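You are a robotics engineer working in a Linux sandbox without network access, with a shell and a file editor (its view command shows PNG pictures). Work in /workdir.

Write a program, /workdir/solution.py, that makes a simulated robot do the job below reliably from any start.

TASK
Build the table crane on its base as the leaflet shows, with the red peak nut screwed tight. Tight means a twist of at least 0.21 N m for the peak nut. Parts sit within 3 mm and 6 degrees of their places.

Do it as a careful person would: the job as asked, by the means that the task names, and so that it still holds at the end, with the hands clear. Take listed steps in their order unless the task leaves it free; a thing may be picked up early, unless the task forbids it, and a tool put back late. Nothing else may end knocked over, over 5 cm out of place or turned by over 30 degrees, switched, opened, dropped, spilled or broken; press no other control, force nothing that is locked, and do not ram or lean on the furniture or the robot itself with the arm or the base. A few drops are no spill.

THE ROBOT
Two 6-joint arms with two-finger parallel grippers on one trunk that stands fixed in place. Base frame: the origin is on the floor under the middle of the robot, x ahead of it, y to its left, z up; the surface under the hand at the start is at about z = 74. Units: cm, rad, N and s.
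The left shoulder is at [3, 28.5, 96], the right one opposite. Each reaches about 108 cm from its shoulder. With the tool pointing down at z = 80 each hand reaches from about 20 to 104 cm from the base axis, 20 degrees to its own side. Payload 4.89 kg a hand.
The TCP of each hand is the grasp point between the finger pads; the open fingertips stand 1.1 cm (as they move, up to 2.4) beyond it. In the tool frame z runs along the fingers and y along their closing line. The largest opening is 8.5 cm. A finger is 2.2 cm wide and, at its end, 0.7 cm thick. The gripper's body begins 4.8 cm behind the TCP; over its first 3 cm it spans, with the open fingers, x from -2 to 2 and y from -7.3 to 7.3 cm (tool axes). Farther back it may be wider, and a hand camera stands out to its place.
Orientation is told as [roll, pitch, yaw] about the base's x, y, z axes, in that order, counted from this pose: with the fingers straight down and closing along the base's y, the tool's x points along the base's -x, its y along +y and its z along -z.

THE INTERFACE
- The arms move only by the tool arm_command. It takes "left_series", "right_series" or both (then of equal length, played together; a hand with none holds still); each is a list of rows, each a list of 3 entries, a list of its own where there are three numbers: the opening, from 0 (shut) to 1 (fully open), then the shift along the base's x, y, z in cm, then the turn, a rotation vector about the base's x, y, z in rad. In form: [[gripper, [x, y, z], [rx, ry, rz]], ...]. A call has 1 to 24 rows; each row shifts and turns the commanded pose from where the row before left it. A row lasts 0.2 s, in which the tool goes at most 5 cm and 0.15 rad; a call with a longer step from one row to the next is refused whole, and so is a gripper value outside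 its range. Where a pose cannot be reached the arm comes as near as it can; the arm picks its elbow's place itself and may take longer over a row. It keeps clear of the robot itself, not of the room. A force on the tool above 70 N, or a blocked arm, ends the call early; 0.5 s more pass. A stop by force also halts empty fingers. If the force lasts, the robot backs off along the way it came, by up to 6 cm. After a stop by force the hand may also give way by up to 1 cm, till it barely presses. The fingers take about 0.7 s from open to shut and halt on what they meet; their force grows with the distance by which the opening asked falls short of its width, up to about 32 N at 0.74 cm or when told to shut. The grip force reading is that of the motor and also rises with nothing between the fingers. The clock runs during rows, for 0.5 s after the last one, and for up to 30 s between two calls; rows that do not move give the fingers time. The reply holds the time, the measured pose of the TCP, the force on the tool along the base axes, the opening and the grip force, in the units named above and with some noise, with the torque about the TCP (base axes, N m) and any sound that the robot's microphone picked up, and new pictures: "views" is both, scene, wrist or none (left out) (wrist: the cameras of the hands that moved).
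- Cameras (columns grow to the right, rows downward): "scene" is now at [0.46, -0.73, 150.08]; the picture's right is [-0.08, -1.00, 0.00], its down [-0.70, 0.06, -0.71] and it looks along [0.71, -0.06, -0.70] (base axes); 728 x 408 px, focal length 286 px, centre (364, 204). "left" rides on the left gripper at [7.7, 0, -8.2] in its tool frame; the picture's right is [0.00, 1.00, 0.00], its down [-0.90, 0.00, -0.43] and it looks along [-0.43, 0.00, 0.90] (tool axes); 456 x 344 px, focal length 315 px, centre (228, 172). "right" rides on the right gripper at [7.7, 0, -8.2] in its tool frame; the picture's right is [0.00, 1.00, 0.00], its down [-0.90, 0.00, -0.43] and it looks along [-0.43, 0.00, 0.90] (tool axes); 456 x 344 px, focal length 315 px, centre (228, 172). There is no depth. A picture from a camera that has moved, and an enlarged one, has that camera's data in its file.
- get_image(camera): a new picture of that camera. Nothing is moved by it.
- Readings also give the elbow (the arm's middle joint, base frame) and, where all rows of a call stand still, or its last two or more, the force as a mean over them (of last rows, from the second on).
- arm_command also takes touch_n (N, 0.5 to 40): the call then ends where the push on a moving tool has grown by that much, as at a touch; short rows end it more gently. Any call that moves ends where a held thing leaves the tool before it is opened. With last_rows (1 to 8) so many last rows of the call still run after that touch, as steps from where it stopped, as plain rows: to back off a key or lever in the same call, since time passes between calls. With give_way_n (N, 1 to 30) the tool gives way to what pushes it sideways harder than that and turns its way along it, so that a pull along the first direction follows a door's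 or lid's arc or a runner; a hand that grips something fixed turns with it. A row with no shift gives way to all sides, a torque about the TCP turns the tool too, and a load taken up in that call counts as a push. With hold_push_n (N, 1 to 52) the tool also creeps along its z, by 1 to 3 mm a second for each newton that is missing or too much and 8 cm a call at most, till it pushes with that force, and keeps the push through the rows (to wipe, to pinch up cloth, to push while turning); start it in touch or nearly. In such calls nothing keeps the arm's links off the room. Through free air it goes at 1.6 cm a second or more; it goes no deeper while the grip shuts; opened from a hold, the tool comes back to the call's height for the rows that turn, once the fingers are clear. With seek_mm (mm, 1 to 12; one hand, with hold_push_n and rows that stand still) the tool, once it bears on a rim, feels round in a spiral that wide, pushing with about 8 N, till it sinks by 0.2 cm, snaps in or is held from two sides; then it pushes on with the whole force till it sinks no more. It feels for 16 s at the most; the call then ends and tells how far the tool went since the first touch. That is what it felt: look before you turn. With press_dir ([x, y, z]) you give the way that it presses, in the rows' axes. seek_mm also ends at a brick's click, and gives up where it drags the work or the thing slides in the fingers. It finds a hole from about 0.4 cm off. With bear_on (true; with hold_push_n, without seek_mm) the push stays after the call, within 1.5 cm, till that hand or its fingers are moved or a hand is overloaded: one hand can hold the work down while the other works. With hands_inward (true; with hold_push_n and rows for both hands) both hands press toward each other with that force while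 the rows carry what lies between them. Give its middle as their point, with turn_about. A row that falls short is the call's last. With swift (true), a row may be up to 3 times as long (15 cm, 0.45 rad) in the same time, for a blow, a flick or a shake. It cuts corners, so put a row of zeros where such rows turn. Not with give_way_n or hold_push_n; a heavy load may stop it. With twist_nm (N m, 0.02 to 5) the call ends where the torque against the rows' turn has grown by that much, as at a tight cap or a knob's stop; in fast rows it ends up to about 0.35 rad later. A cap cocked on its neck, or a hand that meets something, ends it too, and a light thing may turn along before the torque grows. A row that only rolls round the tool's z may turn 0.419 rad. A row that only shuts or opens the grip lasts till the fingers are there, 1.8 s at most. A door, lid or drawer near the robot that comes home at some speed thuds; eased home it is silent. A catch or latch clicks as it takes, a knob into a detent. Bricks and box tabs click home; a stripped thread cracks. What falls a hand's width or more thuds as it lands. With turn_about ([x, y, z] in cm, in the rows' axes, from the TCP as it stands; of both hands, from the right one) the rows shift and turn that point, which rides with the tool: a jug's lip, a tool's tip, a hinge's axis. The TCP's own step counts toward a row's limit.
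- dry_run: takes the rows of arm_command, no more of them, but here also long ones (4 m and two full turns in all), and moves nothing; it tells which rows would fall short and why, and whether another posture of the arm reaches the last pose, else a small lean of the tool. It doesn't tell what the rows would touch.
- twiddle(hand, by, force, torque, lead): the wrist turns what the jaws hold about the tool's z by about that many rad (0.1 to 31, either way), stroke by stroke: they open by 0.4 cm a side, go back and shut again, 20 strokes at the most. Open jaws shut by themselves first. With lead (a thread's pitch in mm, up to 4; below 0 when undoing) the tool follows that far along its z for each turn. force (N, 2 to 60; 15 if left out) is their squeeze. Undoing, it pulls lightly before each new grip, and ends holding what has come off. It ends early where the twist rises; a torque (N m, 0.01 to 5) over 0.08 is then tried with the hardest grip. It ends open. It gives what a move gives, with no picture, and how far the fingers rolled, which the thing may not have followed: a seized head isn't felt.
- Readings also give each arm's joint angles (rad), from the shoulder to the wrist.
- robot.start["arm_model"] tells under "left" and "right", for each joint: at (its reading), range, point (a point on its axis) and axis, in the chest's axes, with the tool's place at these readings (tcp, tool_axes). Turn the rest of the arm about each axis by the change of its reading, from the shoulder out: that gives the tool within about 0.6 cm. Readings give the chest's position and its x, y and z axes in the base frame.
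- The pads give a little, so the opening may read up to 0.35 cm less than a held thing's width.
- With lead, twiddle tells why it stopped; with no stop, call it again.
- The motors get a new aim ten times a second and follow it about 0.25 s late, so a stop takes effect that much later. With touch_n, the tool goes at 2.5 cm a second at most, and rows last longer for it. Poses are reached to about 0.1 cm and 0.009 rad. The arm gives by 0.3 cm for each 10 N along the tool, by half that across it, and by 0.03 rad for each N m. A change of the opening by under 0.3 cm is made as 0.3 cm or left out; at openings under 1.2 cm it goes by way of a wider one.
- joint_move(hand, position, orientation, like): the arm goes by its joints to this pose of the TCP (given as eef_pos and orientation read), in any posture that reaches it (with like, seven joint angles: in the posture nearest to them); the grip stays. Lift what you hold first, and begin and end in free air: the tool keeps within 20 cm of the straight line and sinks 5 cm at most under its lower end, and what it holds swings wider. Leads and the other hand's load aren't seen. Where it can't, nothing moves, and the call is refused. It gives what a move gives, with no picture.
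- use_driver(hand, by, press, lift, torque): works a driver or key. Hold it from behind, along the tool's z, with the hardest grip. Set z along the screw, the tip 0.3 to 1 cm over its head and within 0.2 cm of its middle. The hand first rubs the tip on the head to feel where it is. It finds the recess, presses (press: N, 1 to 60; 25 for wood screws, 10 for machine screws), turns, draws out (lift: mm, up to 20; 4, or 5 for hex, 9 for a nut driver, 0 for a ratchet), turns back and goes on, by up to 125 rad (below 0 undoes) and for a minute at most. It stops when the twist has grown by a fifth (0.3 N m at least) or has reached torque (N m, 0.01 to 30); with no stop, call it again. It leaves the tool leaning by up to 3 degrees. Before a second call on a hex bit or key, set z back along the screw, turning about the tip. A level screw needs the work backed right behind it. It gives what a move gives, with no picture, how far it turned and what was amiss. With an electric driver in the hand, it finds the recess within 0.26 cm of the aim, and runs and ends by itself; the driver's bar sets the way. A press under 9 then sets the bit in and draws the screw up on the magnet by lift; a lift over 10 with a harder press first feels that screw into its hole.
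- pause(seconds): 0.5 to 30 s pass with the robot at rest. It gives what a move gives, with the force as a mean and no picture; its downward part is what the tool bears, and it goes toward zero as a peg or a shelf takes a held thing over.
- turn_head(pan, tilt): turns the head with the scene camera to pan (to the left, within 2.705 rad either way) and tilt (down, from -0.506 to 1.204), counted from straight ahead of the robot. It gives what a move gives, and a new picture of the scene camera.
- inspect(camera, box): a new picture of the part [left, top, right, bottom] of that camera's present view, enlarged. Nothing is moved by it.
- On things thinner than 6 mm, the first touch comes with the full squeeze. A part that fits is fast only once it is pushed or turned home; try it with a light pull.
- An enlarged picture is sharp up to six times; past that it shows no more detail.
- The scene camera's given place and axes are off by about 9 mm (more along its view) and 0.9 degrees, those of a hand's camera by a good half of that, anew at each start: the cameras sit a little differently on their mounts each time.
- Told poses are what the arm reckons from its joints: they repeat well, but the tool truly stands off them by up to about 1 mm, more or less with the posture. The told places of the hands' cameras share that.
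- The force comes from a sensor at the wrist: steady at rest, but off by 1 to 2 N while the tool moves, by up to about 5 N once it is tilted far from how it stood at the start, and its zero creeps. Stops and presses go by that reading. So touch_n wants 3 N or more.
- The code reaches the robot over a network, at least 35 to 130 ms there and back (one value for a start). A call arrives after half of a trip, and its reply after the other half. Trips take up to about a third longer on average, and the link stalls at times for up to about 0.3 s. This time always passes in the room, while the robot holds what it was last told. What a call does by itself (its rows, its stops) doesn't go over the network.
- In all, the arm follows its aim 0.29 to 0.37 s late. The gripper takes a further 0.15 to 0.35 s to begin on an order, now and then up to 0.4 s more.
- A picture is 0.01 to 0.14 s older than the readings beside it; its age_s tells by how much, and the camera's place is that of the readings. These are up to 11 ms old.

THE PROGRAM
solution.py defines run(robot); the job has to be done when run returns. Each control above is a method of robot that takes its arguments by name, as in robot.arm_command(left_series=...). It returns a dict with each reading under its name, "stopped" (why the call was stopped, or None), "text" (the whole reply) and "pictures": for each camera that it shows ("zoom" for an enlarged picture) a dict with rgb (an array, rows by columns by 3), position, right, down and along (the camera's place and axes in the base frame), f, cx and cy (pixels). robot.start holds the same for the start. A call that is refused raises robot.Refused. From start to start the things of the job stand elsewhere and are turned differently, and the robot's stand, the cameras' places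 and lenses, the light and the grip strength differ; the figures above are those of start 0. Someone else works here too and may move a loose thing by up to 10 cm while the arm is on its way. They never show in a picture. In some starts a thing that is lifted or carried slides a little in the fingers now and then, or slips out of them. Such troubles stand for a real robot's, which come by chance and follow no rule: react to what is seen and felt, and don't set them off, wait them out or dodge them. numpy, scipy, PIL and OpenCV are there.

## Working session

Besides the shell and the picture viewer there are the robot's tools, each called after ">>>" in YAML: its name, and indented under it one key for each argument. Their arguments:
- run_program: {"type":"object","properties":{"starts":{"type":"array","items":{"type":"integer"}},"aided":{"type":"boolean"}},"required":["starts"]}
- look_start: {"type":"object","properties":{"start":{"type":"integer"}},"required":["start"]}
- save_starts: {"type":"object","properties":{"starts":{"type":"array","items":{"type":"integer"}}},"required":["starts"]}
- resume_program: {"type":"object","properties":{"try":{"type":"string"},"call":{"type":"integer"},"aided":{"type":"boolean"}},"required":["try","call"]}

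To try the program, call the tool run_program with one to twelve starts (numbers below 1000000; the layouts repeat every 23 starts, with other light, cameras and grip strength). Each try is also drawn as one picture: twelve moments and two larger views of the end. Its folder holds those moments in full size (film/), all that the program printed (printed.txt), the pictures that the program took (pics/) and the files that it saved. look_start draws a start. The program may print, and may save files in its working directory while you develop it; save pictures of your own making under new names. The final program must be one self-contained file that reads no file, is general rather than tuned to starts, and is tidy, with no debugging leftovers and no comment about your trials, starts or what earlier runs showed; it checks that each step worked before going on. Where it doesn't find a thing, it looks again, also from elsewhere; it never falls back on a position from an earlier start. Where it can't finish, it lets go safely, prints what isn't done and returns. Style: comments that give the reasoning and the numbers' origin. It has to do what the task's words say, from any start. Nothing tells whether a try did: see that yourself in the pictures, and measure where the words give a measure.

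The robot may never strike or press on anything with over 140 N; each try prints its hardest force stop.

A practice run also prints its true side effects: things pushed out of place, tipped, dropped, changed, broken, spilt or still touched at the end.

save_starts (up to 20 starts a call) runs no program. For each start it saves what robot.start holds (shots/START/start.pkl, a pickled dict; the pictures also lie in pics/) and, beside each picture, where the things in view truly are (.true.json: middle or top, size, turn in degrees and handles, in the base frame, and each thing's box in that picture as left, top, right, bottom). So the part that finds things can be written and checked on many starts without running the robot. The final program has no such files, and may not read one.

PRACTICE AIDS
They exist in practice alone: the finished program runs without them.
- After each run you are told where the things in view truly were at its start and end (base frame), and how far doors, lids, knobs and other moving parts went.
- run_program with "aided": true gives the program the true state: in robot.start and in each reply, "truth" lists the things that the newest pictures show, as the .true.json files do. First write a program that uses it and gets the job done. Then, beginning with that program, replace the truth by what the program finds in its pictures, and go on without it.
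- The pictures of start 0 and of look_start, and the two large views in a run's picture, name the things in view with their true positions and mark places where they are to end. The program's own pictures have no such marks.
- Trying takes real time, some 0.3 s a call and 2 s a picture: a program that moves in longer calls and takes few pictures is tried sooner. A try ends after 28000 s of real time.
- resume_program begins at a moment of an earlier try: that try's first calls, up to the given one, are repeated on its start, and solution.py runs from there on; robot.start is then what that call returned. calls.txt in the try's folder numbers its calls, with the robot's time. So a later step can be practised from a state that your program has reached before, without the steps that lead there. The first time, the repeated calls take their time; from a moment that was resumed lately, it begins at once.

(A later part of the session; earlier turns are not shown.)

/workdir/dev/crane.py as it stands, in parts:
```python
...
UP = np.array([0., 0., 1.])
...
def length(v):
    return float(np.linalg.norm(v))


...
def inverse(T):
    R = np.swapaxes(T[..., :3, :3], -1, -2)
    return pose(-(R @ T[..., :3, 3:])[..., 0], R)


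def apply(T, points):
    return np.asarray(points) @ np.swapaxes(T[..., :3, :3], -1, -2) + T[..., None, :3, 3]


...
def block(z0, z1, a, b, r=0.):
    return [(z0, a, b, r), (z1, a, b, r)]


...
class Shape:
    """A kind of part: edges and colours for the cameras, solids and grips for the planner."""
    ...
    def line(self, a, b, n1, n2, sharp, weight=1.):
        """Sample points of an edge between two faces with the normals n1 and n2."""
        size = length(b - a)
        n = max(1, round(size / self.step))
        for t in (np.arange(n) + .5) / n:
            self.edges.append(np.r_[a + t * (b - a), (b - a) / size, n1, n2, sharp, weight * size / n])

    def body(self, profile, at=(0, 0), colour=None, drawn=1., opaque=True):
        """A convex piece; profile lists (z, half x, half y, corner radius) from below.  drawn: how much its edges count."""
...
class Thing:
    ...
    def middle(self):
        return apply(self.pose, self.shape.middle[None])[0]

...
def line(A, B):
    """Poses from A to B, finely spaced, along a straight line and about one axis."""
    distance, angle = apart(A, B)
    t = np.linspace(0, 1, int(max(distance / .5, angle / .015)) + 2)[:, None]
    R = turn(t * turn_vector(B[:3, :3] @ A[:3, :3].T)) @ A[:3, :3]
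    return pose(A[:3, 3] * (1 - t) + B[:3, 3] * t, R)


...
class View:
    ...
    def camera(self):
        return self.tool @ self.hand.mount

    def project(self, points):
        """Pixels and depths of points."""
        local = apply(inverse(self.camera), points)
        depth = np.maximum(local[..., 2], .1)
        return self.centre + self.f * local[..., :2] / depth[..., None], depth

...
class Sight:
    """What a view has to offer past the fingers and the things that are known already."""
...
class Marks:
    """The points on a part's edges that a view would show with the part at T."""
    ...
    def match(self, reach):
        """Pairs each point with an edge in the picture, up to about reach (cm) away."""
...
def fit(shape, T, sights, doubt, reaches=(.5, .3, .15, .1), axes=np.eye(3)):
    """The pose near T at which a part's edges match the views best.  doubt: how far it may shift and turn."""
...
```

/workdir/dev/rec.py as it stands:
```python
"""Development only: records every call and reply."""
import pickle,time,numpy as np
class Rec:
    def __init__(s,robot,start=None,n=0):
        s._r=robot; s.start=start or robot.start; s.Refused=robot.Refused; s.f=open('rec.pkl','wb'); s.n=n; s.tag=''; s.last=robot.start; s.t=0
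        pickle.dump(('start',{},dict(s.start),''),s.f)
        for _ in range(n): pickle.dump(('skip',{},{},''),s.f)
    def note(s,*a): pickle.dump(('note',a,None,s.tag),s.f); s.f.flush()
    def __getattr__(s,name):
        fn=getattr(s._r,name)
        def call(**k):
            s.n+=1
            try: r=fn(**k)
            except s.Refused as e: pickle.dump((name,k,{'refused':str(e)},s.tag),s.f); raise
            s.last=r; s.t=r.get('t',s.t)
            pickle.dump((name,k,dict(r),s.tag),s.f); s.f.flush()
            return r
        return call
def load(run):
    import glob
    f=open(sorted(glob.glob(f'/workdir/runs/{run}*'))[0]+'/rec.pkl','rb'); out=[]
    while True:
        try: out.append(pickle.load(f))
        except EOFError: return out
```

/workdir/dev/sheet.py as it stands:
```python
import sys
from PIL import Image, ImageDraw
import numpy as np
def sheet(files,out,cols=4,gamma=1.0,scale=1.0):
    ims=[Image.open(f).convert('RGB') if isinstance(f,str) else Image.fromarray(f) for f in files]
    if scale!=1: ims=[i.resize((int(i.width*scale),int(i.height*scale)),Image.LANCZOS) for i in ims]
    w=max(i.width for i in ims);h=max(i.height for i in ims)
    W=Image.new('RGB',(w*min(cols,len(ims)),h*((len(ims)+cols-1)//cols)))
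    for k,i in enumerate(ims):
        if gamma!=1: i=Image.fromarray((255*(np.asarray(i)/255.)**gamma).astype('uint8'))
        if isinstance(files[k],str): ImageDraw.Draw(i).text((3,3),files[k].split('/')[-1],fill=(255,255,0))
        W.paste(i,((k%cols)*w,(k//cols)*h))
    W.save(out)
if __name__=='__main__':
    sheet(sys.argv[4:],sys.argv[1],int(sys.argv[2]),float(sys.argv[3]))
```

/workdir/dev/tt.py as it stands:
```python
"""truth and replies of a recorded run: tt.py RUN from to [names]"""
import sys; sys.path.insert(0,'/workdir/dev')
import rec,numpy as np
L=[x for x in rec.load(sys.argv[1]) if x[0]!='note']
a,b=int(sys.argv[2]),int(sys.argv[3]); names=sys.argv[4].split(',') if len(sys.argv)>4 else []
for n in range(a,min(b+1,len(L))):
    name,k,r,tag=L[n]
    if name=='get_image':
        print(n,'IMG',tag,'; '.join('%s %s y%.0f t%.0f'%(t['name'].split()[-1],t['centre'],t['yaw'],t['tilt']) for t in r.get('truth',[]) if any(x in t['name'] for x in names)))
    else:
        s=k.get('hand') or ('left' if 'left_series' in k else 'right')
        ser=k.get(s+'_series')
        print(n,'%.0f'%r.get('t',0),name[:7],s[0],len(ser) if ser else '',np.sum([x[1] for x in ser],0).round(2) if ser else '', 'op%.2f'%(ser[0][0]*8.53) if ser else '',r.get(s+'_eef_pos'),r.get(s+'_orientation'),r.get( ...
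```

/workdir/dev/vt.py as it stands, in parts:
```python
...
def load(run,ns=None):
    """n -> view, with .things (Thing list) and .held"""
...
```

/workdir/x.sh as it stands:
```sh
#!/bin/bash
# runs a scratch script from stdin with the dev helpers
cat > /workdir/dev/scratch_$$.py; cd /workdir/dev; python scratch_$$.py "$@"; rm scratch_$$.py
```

View /workdir/pics/o.png

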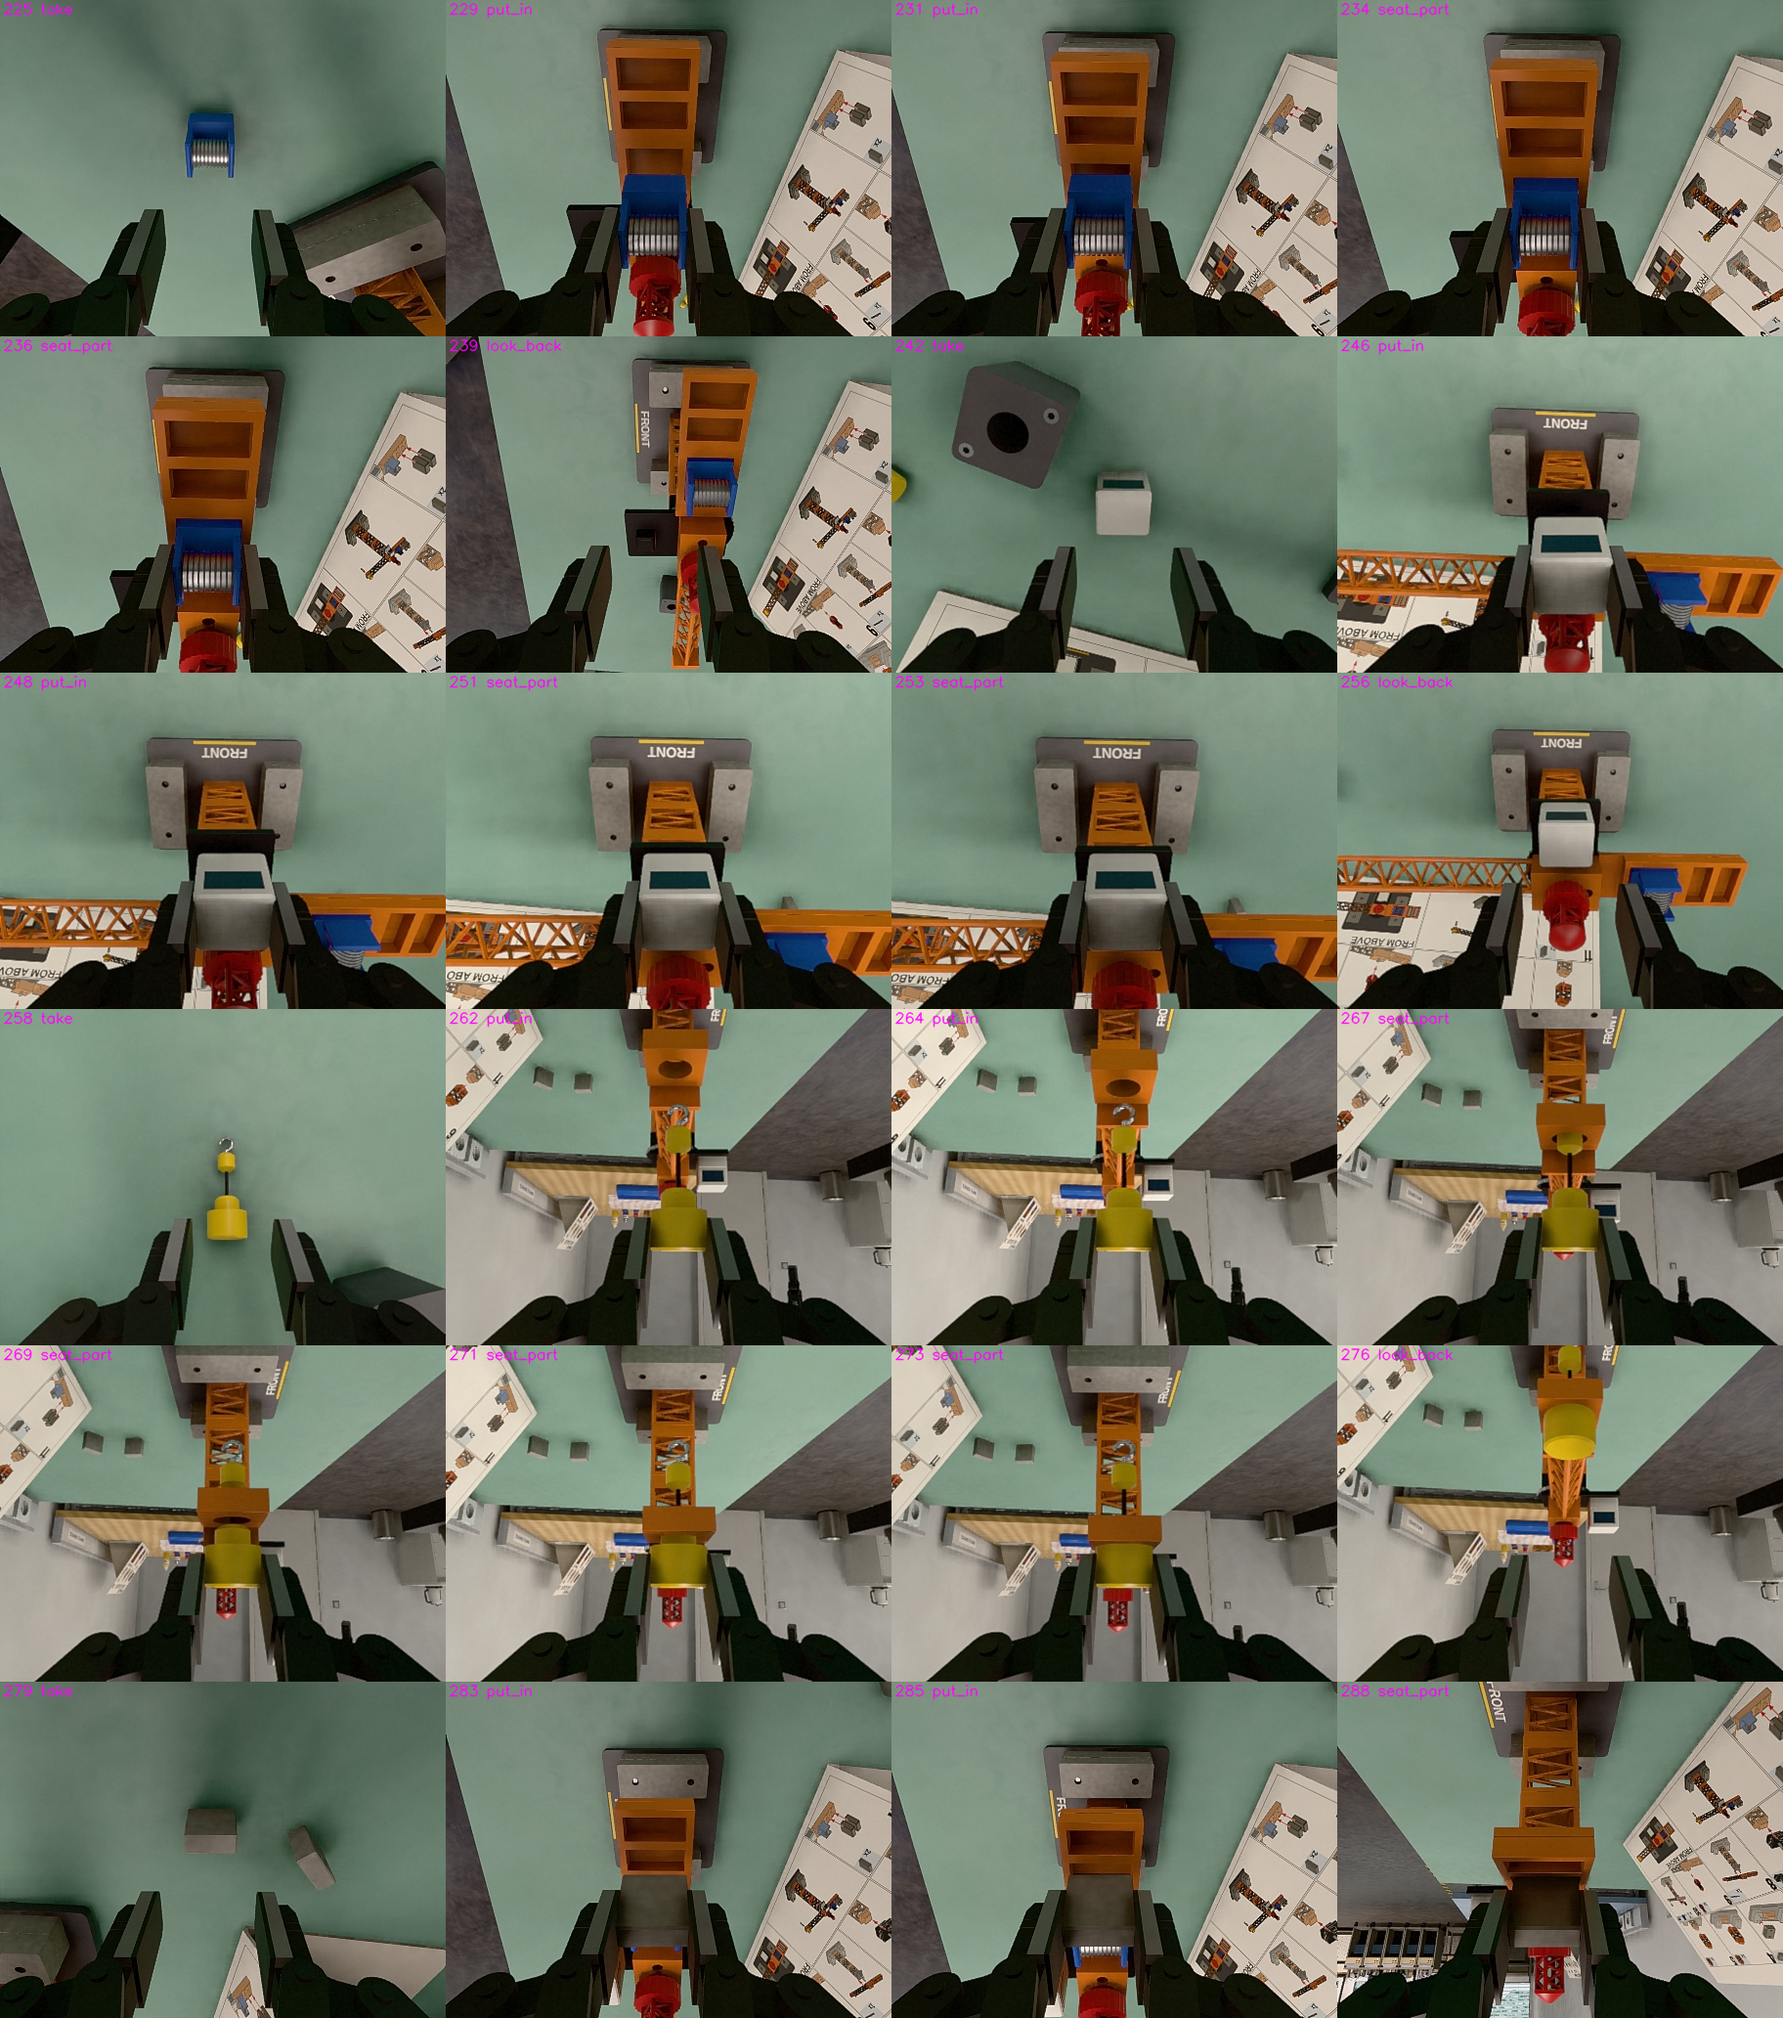

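```bash
cd /workdir && ./x.sh <<'EOF'
from vt import *
V=load('015_start2',[242,246,251,256,269,279,283,285])
ims=[]
for n,name in((242,'cab'),(246,'cab'),(256,'cab'),(269,'cab'),(279,'counterweight'),(283,'counterweight')):
    v=V[n]; t=v.held if v.held and v.held.shape.name==name else min([t for t in v.things if t.shape.name==name],key=lambda t:length(v.project(t.middle[None])[0]-v.centre))
    s=Sight(v,[]); T=fit(t.shape,t.pose,[s],[.3,.3,.1,.02,.02,.1],(.3,.15,.1))
    c,d=v.project(apply(T,t.shape.middle[None])); c=c[0]; r=int(2.6*v.f/d[0]); k=600/(2*r)
    M=np.array([[k,0,300-k*c[0]],[0,k,300-k*c[1]]])
    im=cv2.warpAffine((255*(v.rgb/255.)**.7).astype('uint8'),M,(600,600),flags=cv2.INTER_CUBIC)
    m=Marks(s,t.shape,T)
    for p in m.pixels: cv2.circle(im,tuple(np.round((M@[*p,1])*16).astype(int)),14,(255,0,255),-1,cv2.LINE_AA,4)
    if name=='cab':
        for ax in(0,1):
          for sg in(1,-1):
            for z in np.arange(0,3.01,.5):
              for u in np.arange(-1.5,1.51,.5):
                P=[sg*1.5,u,z] if ax==0 else [u,sg*1.4,z]
                nrm=np.eye(3)[ax]*sg
                if (T[:3,:3]@nrm)@(v.camera[:3,3]-apply(T,[P])[0])>0:
                    p=v.project(apply(T,[P]))[0][0]; cv2.circle(im,tuple(np.round((M@[*p,1])*16).astype(int)),20,(255,255,0),-1,cv2.LINE_AA,4)
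    ims.append(im)
sheet(ims,'/workdir/pics/o.png',3)
EOF
```

```text
(no output)
```

View /workdir/pics/o.png

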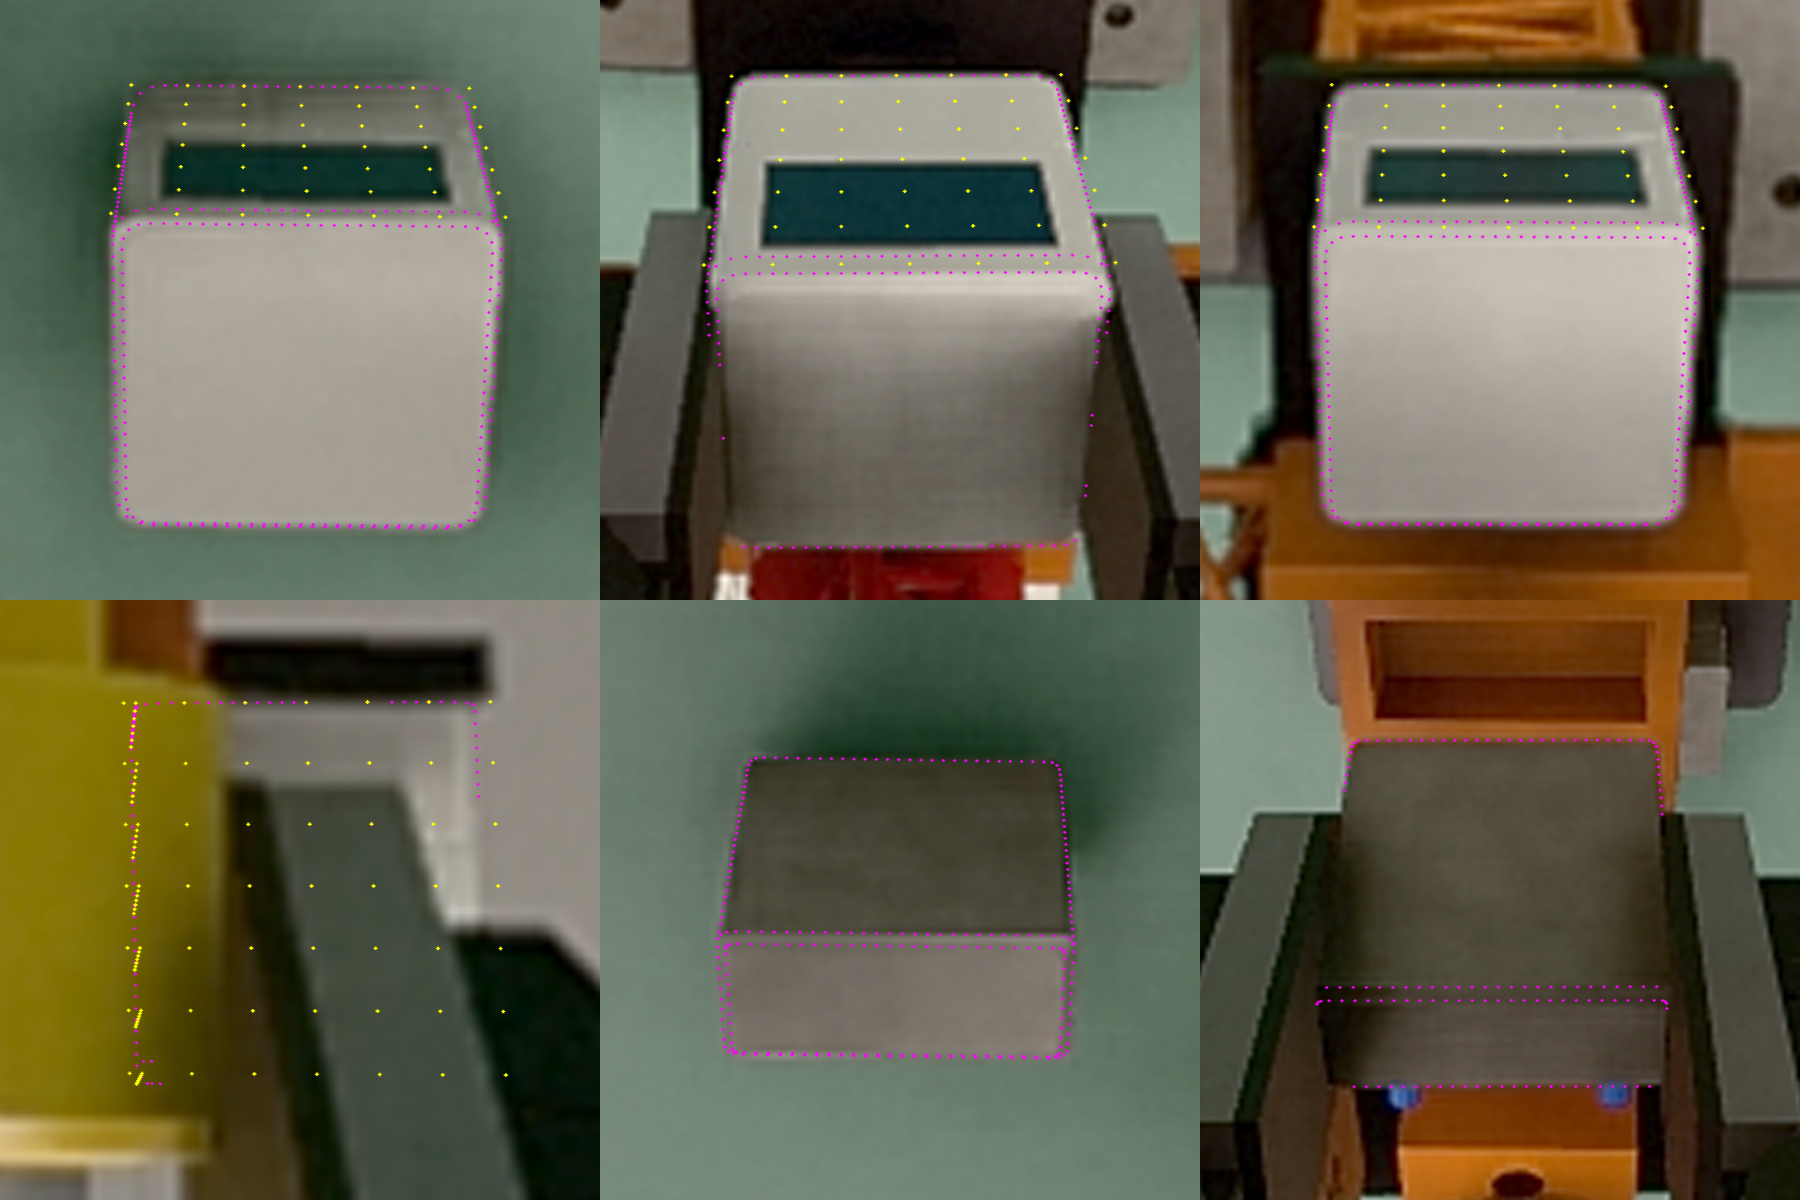

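```bash
cd /workdir && ./x.sh <<'EOF'
import re,glob,numpy as np,collections
D=collections.defaultdict(list)
for f in sorted(glob.glob('/workdir/runs/01[1-5]*/notes.txt')):
    first=True; mv=''
    for l in open(f):
        if ' move ' in l: first=True; mv=' '.join(l.split()[4:])
        if 'in hand' in l:
            x=[float(a) for a in re.findall(r'-?\d+\.\d+',l)]
            name=l.split()[5]
            big=np.linalg.norm(x[1:4])>.27 or np.abs(x[4:7]).max()>3
            if big: print(f.split('/')[-2],l.split()[0],name,x[:7],'first' if first else '',mv)
            elif first: D[name].append(x[:7])
            first=False
for k,v in D.items(): print(k,len(v),np.mean(v,0).round(2),np.std(v,0).round(2))
EOF
```

```text
013_start2 116 0.45 [0.45, -0.2, -0.04, 0.53, -0.44, 12.89, -0.36]  mast True 0.00 0.00 0.26Traceback (most recent call last):
  File "/workdir/dev/scratch_5007.py", line 10, in <module>
    big=np.linalg.norm(x[1:4])>.27 or np.abs(x[4:7]).max()>3
                                      ~~~~~~~~~~~~~~~~~~^^
    return umr_maximum(a, axis, None, out, keepdims, initial, where)
ValueError: zero-size array to reduction operation maximum which has no identity
```

```bash
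cd /workdir && ./x.sh <<'EOF'
from vt import *
# cab from many recorded views: fit window and chamfer with the pose free in each run
def mk(zlo,zhi,m,c,r=.25):
    s=Shape('cab',2,'white',.1).body(block(0,3-c,1.5,1.4,r)+[(3,1.5-c,1.4-c,max(r-c,.02))],drawn=1)
    for ax in(0,1):
        for sg in(1,-1):
            n=sg*np.eye(3)[ax]; u=np.eye(3)[1-ax]; h=[1.5,1.4]; w=h[1-ax]-m
            P=[n*h[ax]+u*a*w+UP*z for a,z in((-1,zlo),(1,zlo),(1,zhi),(-1,zhi))]
            for p,q in zip(P,P[1:]+P[:1]): s.line(p,q,n,n,True)
    s.edges=np.reshape(s.edges,(-1,14)); s.middle=np.array([0,0,1.5]); return s
V=load('015_start2',[242,246,248,251,253,256,262,264])
def cab(v): return v.held if v.held and v.held.shape.name=='cab' else [t for t in v.things if t.shape.name=='cab'][0]
S={n:Sight(v,[t for t in v.things if t is not cab(v)]) for n,v in V.items()}
def cost(x,show=False):
    s=mk(*x); out=[]
    for n,v in V.items():
        T=fit(s,cab(v).pose,[S[n]],[.2,.2,.05,.02,.02,.05],(.2,.12,.08)); m=Marks(S[n],s,T).match(.1)
        out.append((m.lengths@(m.strength*np.exp(-.5*(m.offsets/.7)**2)))/m.lengths.sum())
        if show: print(n,round(out[-1],2),(inverse(cab(v).pose)@T)[:3,3])
    return np.mean(out)
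x=[1.5,2.6,.4,.15]
for it in range(2):
  for k in range(4):
    vals=x[k]+np.array([-.15,-.1,-.05,0,.05,.1,.15])*(1 if k<3 else .8)
    vals=vals[vals>0.02]
    cs=[cost(x[:k]+[a]+x[k+1:]) for a in vals]; print(k,vals,np.round(cs,3)); x[k]=float(vals[np.argmax(cs)])
cost(x,True)
EOF
```

```text
0 [1.35 1.4  1.45 1.5  1.55 1.6  1.65] [0.679 0.71  0.714 0.681 0.648 0.636 0.633]
1 [2.45 2.5  2.55 2.6  2.65 2.7  2.75] [0.652 0.678 0.714 0.714 0.686 0.652 0.652]
2 [0.25 0.3  0.35 0.4  0.45 0.5  0.55] [0.677 0.687 0.707 0.714 0.681 0.674 0.666]
3 [0.03 0.07 0.11 0.15 0.19 0.23 0.27] [0.73  0.74  0.769 0.714 0.589 0.53  0.528]
0 [1.3  1.35 1.4  1.45 1.5  1.55 1.6 ] [0.706 0.728 0.76  0.769 0.738 0.706 0.693]
1 [2.45 2.5  2.55 2.6  2.65 2.7  2.75] [0.706 0.726 0.77  0.769 0.728 0.708 0.701]
2 [0.25 0.3  0.35 0.4  0.45 0.5  0.55] [0.738 0.747 0.773 0.77  0.743 0.737 0.731]
3 [0.03 0.07 0.11 0.15 0.19 0.23] [0.697 0.714 0.773 0.709 0.592 0.525]
242 0.57 [ 0.085 -0.06   0.042]
246 0.85 [ 0.025 -0.124  0.075]
248 0.84 [ 0.004 -0.02   0.033]
251 0.85 [-0.001 -0.021  0.049]
253 0.82 [-0.007 -0.016  0.054]
256 0.65 [ 0.025 -0.078  0.085]
262 0.77 [-0.027  0.066  0.028]
264 0.83 [-0.115  0.062  0.049]
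```

```bash
cd /workdir && ./x.sh <<'EOF'
import re,glob,numpy as np,collections
D=collections.defaultdict(list)
for f in sorted(glob.glob('/workdir/runs/01[4-5]*/notes.txt')):
    first=True; mv=''
    for l in open(f):
        if ' move ' in l: first=True; mv=' '.join(l.split()[4:])
        if 'in hand' in l:
            x=[float(a) for a in re.findall(r'-?\d+\.\d+',l)]
            name=l.split()[5]
            big=np.linalg.norm(x[1:4])>.27 or np.abs(x[4:7]).max()>3
            if big: print(f.split('/')[-2],l.split()[0],name,x[:7],'first' if first else '',mv)
            elif first: D[name].append(x[:7])
            first=False
for k,v in D.items(): print(k,len(v),np.mean(v,0).round(2),np.std(v,0).round(2))
EOF
```

```text
014_start1 82 slab [0.97, -0.11, -0.01, -0.06, -0.46, 3.3, 0.05]  right slab True 0.38 0.00 1.33
014_start1 111 slab [0.95, 0.02, 0.02, 0.31, -0.08, 0.39, 0.37] first right slab True 0.71 20.00 20.02
014_start1 299 slab [0.97, 0.02, -0.01, 0.38, -0.24, -0.09, 0.03]  right slab True 1.39 0.00 0.80
014_start18 98 hook [0.86, -0.13, 0.01, 0.32, -0.04, -0.01, 0.5] first right hook False 5.38 100.00 22.67
014_start19 115 mast [0.89, -0.09, -0.04, 0.59, 0.03, 1.13, 0.0] first right mast True 0.00 0.00 0.44
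014_start19 199 nut [0.81, -1.75, -0.05, 0.7, -0.16, 26.6, 0.14] first right nut False 1.69 40.00 60.26
014_start19 209 nut [0.8, -0.42, -0.01, -0.02, 0.22, 0.7, 0.27] first right nut True 0.04 0.00 0.46
014_start19 287 hook [0.62, 2.08, -0.01, -0.18, -0.29, -42.9, 0.09] first right hook True 1.50 30.00 36.34
014_start19 289 hook [0.62, -0.04, -0.04, 0.25, -0.02, -19.93, 0.06]  right hook True 1.50 30.00 36.34
015_start2 285 counterweight [0.8, -1.3, -0.01, 0.26, 0.36, 30.54, -0.16]  left counterweight True 0.35 10.00 10.22
slab 23 [ 0.94 -0.   -0.    0.01 -0.01 -0.   -0.04] [0.04 0.04 0.02 0.03 0.38 0.2  0.25]
mast 11 [ 0.86  0.02 -0.    0.01  0.04  0.23  0.  ] [0.03 0.04 0.02 0.04 0.17 0.26 0.17]
deck 4 [ 0.74  0.01 -0.    0.05 -0.08  0.21  0.05] [0.01 0.01 0.03 0.02 0.42 0.33 0.11]
jib 4 [ 0.87  0.01 -0.01  0.04 -0.09  0.03  0.18] [0.03 0.02 0.01 0.06 0.17 0.2  0.07]
nut 8 [ 0.76 -0.04  0.01  0.03  0.11  0.41 -0.07] [0.04 0.03 0.02 0.06 0.29 0.42 0.19]
hook 6 [ 0.89 -0.07 -0.01  0.16 -0.04 -0.16  0.  ] [0.01 0.03 0.02 0.06 0.11 0.48 0.1 ]
counterweight 2 [ 0.74 -0.04 -0.    0.04  0.24  0.12 -0.16] [0.   0.08 0.02 0.01 0.04 1.3  0.05]
winch 1 [ 0.76 -0.13  0.    0.13  0.26  1.24  0.14] [0. 0. 0. 0. 0. 0. 0.]
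cab 1 [ 0.82 -0.03  0.03 -0.04  0.81  2.15 -0.27] [0. 0. 0. 0. 0. 0. 0.]
```

```bash
cd /workdir && cat runs/01[2-5]*/notes.txt | awk '$4=="gap"{printf "%s %.2f\n",$6,$5-$6}' | sort | uniq -c | tr '\n' ';'; echo; grep -v "^ *$" runs/014_start10/notes.txt | sed -n '20,45p' | cut -c1-140; python dev/tt.py 014_start10 49 56 slab | cut -c1-260; python dev/tt.py 014_start1 41 46 slab | cut -c1-260; python - <<'EOF'
import pickle,sys
sys.path.insert(0,'/workdir/dev')
import snap
for r in('014_start10','014_start1'):
    s=snap.load(r); print(r,sorted(s)[:12]); k=sorted(s)[0]; print(s[k]['spots'].min(0),s[k]['spots'].max(0),len(s[k]['spots']))
EOF
```

```text
      2 2.40 -0.03;      1 2.40 -0.04;      3 2.40 -0.05;      1 2.40 0.00;      1 2.40 0.08;      1 2.40 0.16;      1 2.60 -0.01;      1 2.78 -0.01;      3 2.78 -0.02;      2 2.78 -0.03;      2 2.78 -0.06;      2 2.78 0.03;      2 2.80 0.01;      1 3.00 -0.01;      5 3.00 0.00;      8 3.60 -0.01;      1 3.60 -3.60;     22 3.60 0.00;      6 4.40 -0.03;      6 4.40 -0.05;      1 5.36 0.00;      2 5.36 0.01;      1 5.36 0.04;
 35    68  241 move left base False 0 10.00 10.00
 37    83  276 refit base 0.88 [0.04 0.01]
 38    87  285 at pick None [-0.05 0.02 0.04]
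 39    88  290 gap 3.00 3.00
 43    94  315 built base 0.90 0.83 [-0.14 -0.02 -0.03] [0.10 0.06 0.15]
 43    94  316 move right slab True 0.44 0.00 0.68
 46   104  343 refit slab 0.96 [0.11 0.02]
 47   107  351 at pick None [0.03 -0.04 -0.01]
 48   109  360 gap 3.60 3.60
 49   112  371 !! Step 1: the slab has left the fingers.
    Step 1: the slab has left the fingers.
 84   245  843 found slab 0.76 [77.75 6.86 75.69] 150.26 2
 84   245  844 !! Step 1: no hand can take the slab to its place.
    Step 1: no hand can take the slab to its place.
 88   281  936 !! Step 1: no hand can take the slab to its place.
    Step 1: no hand can take the slab to its place.
 92   290  964 !! Step 1: no hand can take the slab to its place.
    Step 1: no hand can take the slab to its place.
 92   290  964 !! Gave up: step 1 went wrong too often. Not built 
    Gave up: step 1 went wrong too often. Not built in: slab, slab, slab, slab, mast, mast, mast, deck, jib, nut, hook, winch, cab, counterw
49 112 arm_com r 10 [11.65  5.94  5.54] op0.00 [80.47, 7.99, 82.49] [0.0, 0.005, 1.674] [-0.2, -0.4, 0.1] 0.0 stopped in row 10 (right hand): the held thing left the tool; the comm {}  []
50 115 arm_com r 12 [-4.37 -2.39 18.53] op8.53 [76.08, 5.56, 101.08] [-0.002, -0.003, 0.442] [-0.1, -0.1, -0.5] 8.53  {}  []
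51 IMG look_at slab [77.8, 6.9, 75.6] y6 t31; slab [79.6, 45.7, 74.8] y-168 t0; slab [98.3, 21.5, 74.8] y-91 t0; slab [80.0, 26.1, 74.8] y-175 t0
52 118 arm_com r 13 [ 1.44 -0.4   0.1 ] op8.53 [77.57, 5.13, 101.13] [0.148, 0.221, -0.976] [0.4, -2.3, 0.5] 8.53  {}  []
53 IMG look_at slab [77.8, 6.9, 75.6] y6 t31; slab [79.6, 45.7, 74.8] y-168 t0; slab [98.3, 21.5, 74.8] y-91 t0; slab [80.0, 26.1, 74.8] y-175 t0
54 125 arm_com r 13 [ 2.25 -1.81 -4.51] op8.53 [79.76, 3.28, 96.61] [0.211, -0.155, 0.628] [0.8, -2.0, 0.6] 8.53  {}  []
55 128 arm_com r 13 [ 2.07 -1.66 -4.14] op8.53 [81.75, 1.6, 92.57] [-0.15, -0.215, 2.171] [0.7, -2.0, 0.4] 8.53  {}  []
56 IMG look_at slab [77.8, 6.9, 75.6] y6 t31; slab [79.6, 45.7, 74.8] y-168 t0; slab [98.3, 21.5, 74.8] y-91 t0; slab [80.0, 26.1, 74.8] y-175 t0
41 93 arm_com r 12 [16.14  7.65  5.47] op0.00 [83.29, -12.4, 82.2] [0.0, 0.007, 0.178] [-0.5, -0.2, 0.3] 0.0 stopped in row 11 (right hand): the held thing left the tool; the comm {}  []
42 95 arm_com r 7 [-5.27 -2.11 17.94] op8.53 [78.01, -14.52, 100.15] [0.002, -0.002, 0.201] [-0.2, -0.5, -0.2] 8.53  {}  []
43 IMG look_at slab [73.8, 12.8, 74.8] y-109 t0; slab [64.0, 34.2, 74.8] y-38 t0; slab [77.2, -15.1, 75.8] y92 t12; slab [63.9, 21.6, 74.8] y157 t0
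44 99 arm_com r 16 [ 4.4   7.71 -0.01] op8.53 [82.43, -6.82, 100.17] [-0.005, 0.0, -1.592] [-0.1, 0.0, -0.2] 8.53  {}  []
45 IMG look_at slab [73.8, 12.8, 74.8] y-109 t0; slab [64.0, 34.2, 74.8] y-38 t0; slab [77.2, -15.1, 75.8] y92 t12; slab [63.9, 21.6, 74.8] y157 t0
46 108 arm_com r 23 [-18.39  28.34 -17.33] op4.60 [63.98, 21.49, 82.8] [0.023, 0.007, 1.175] [-0.2, -0.2, 0.1] 4.65  {}  []
014_start10 [35, 43, 49]
[ 71. -44.] [89. 44.] 450
014_start1 [35, 41, 45, 95, 101, 105, 155, 161, 165, 217, 224, 228]
[ 67. -44.] [89. 44.] 540
```

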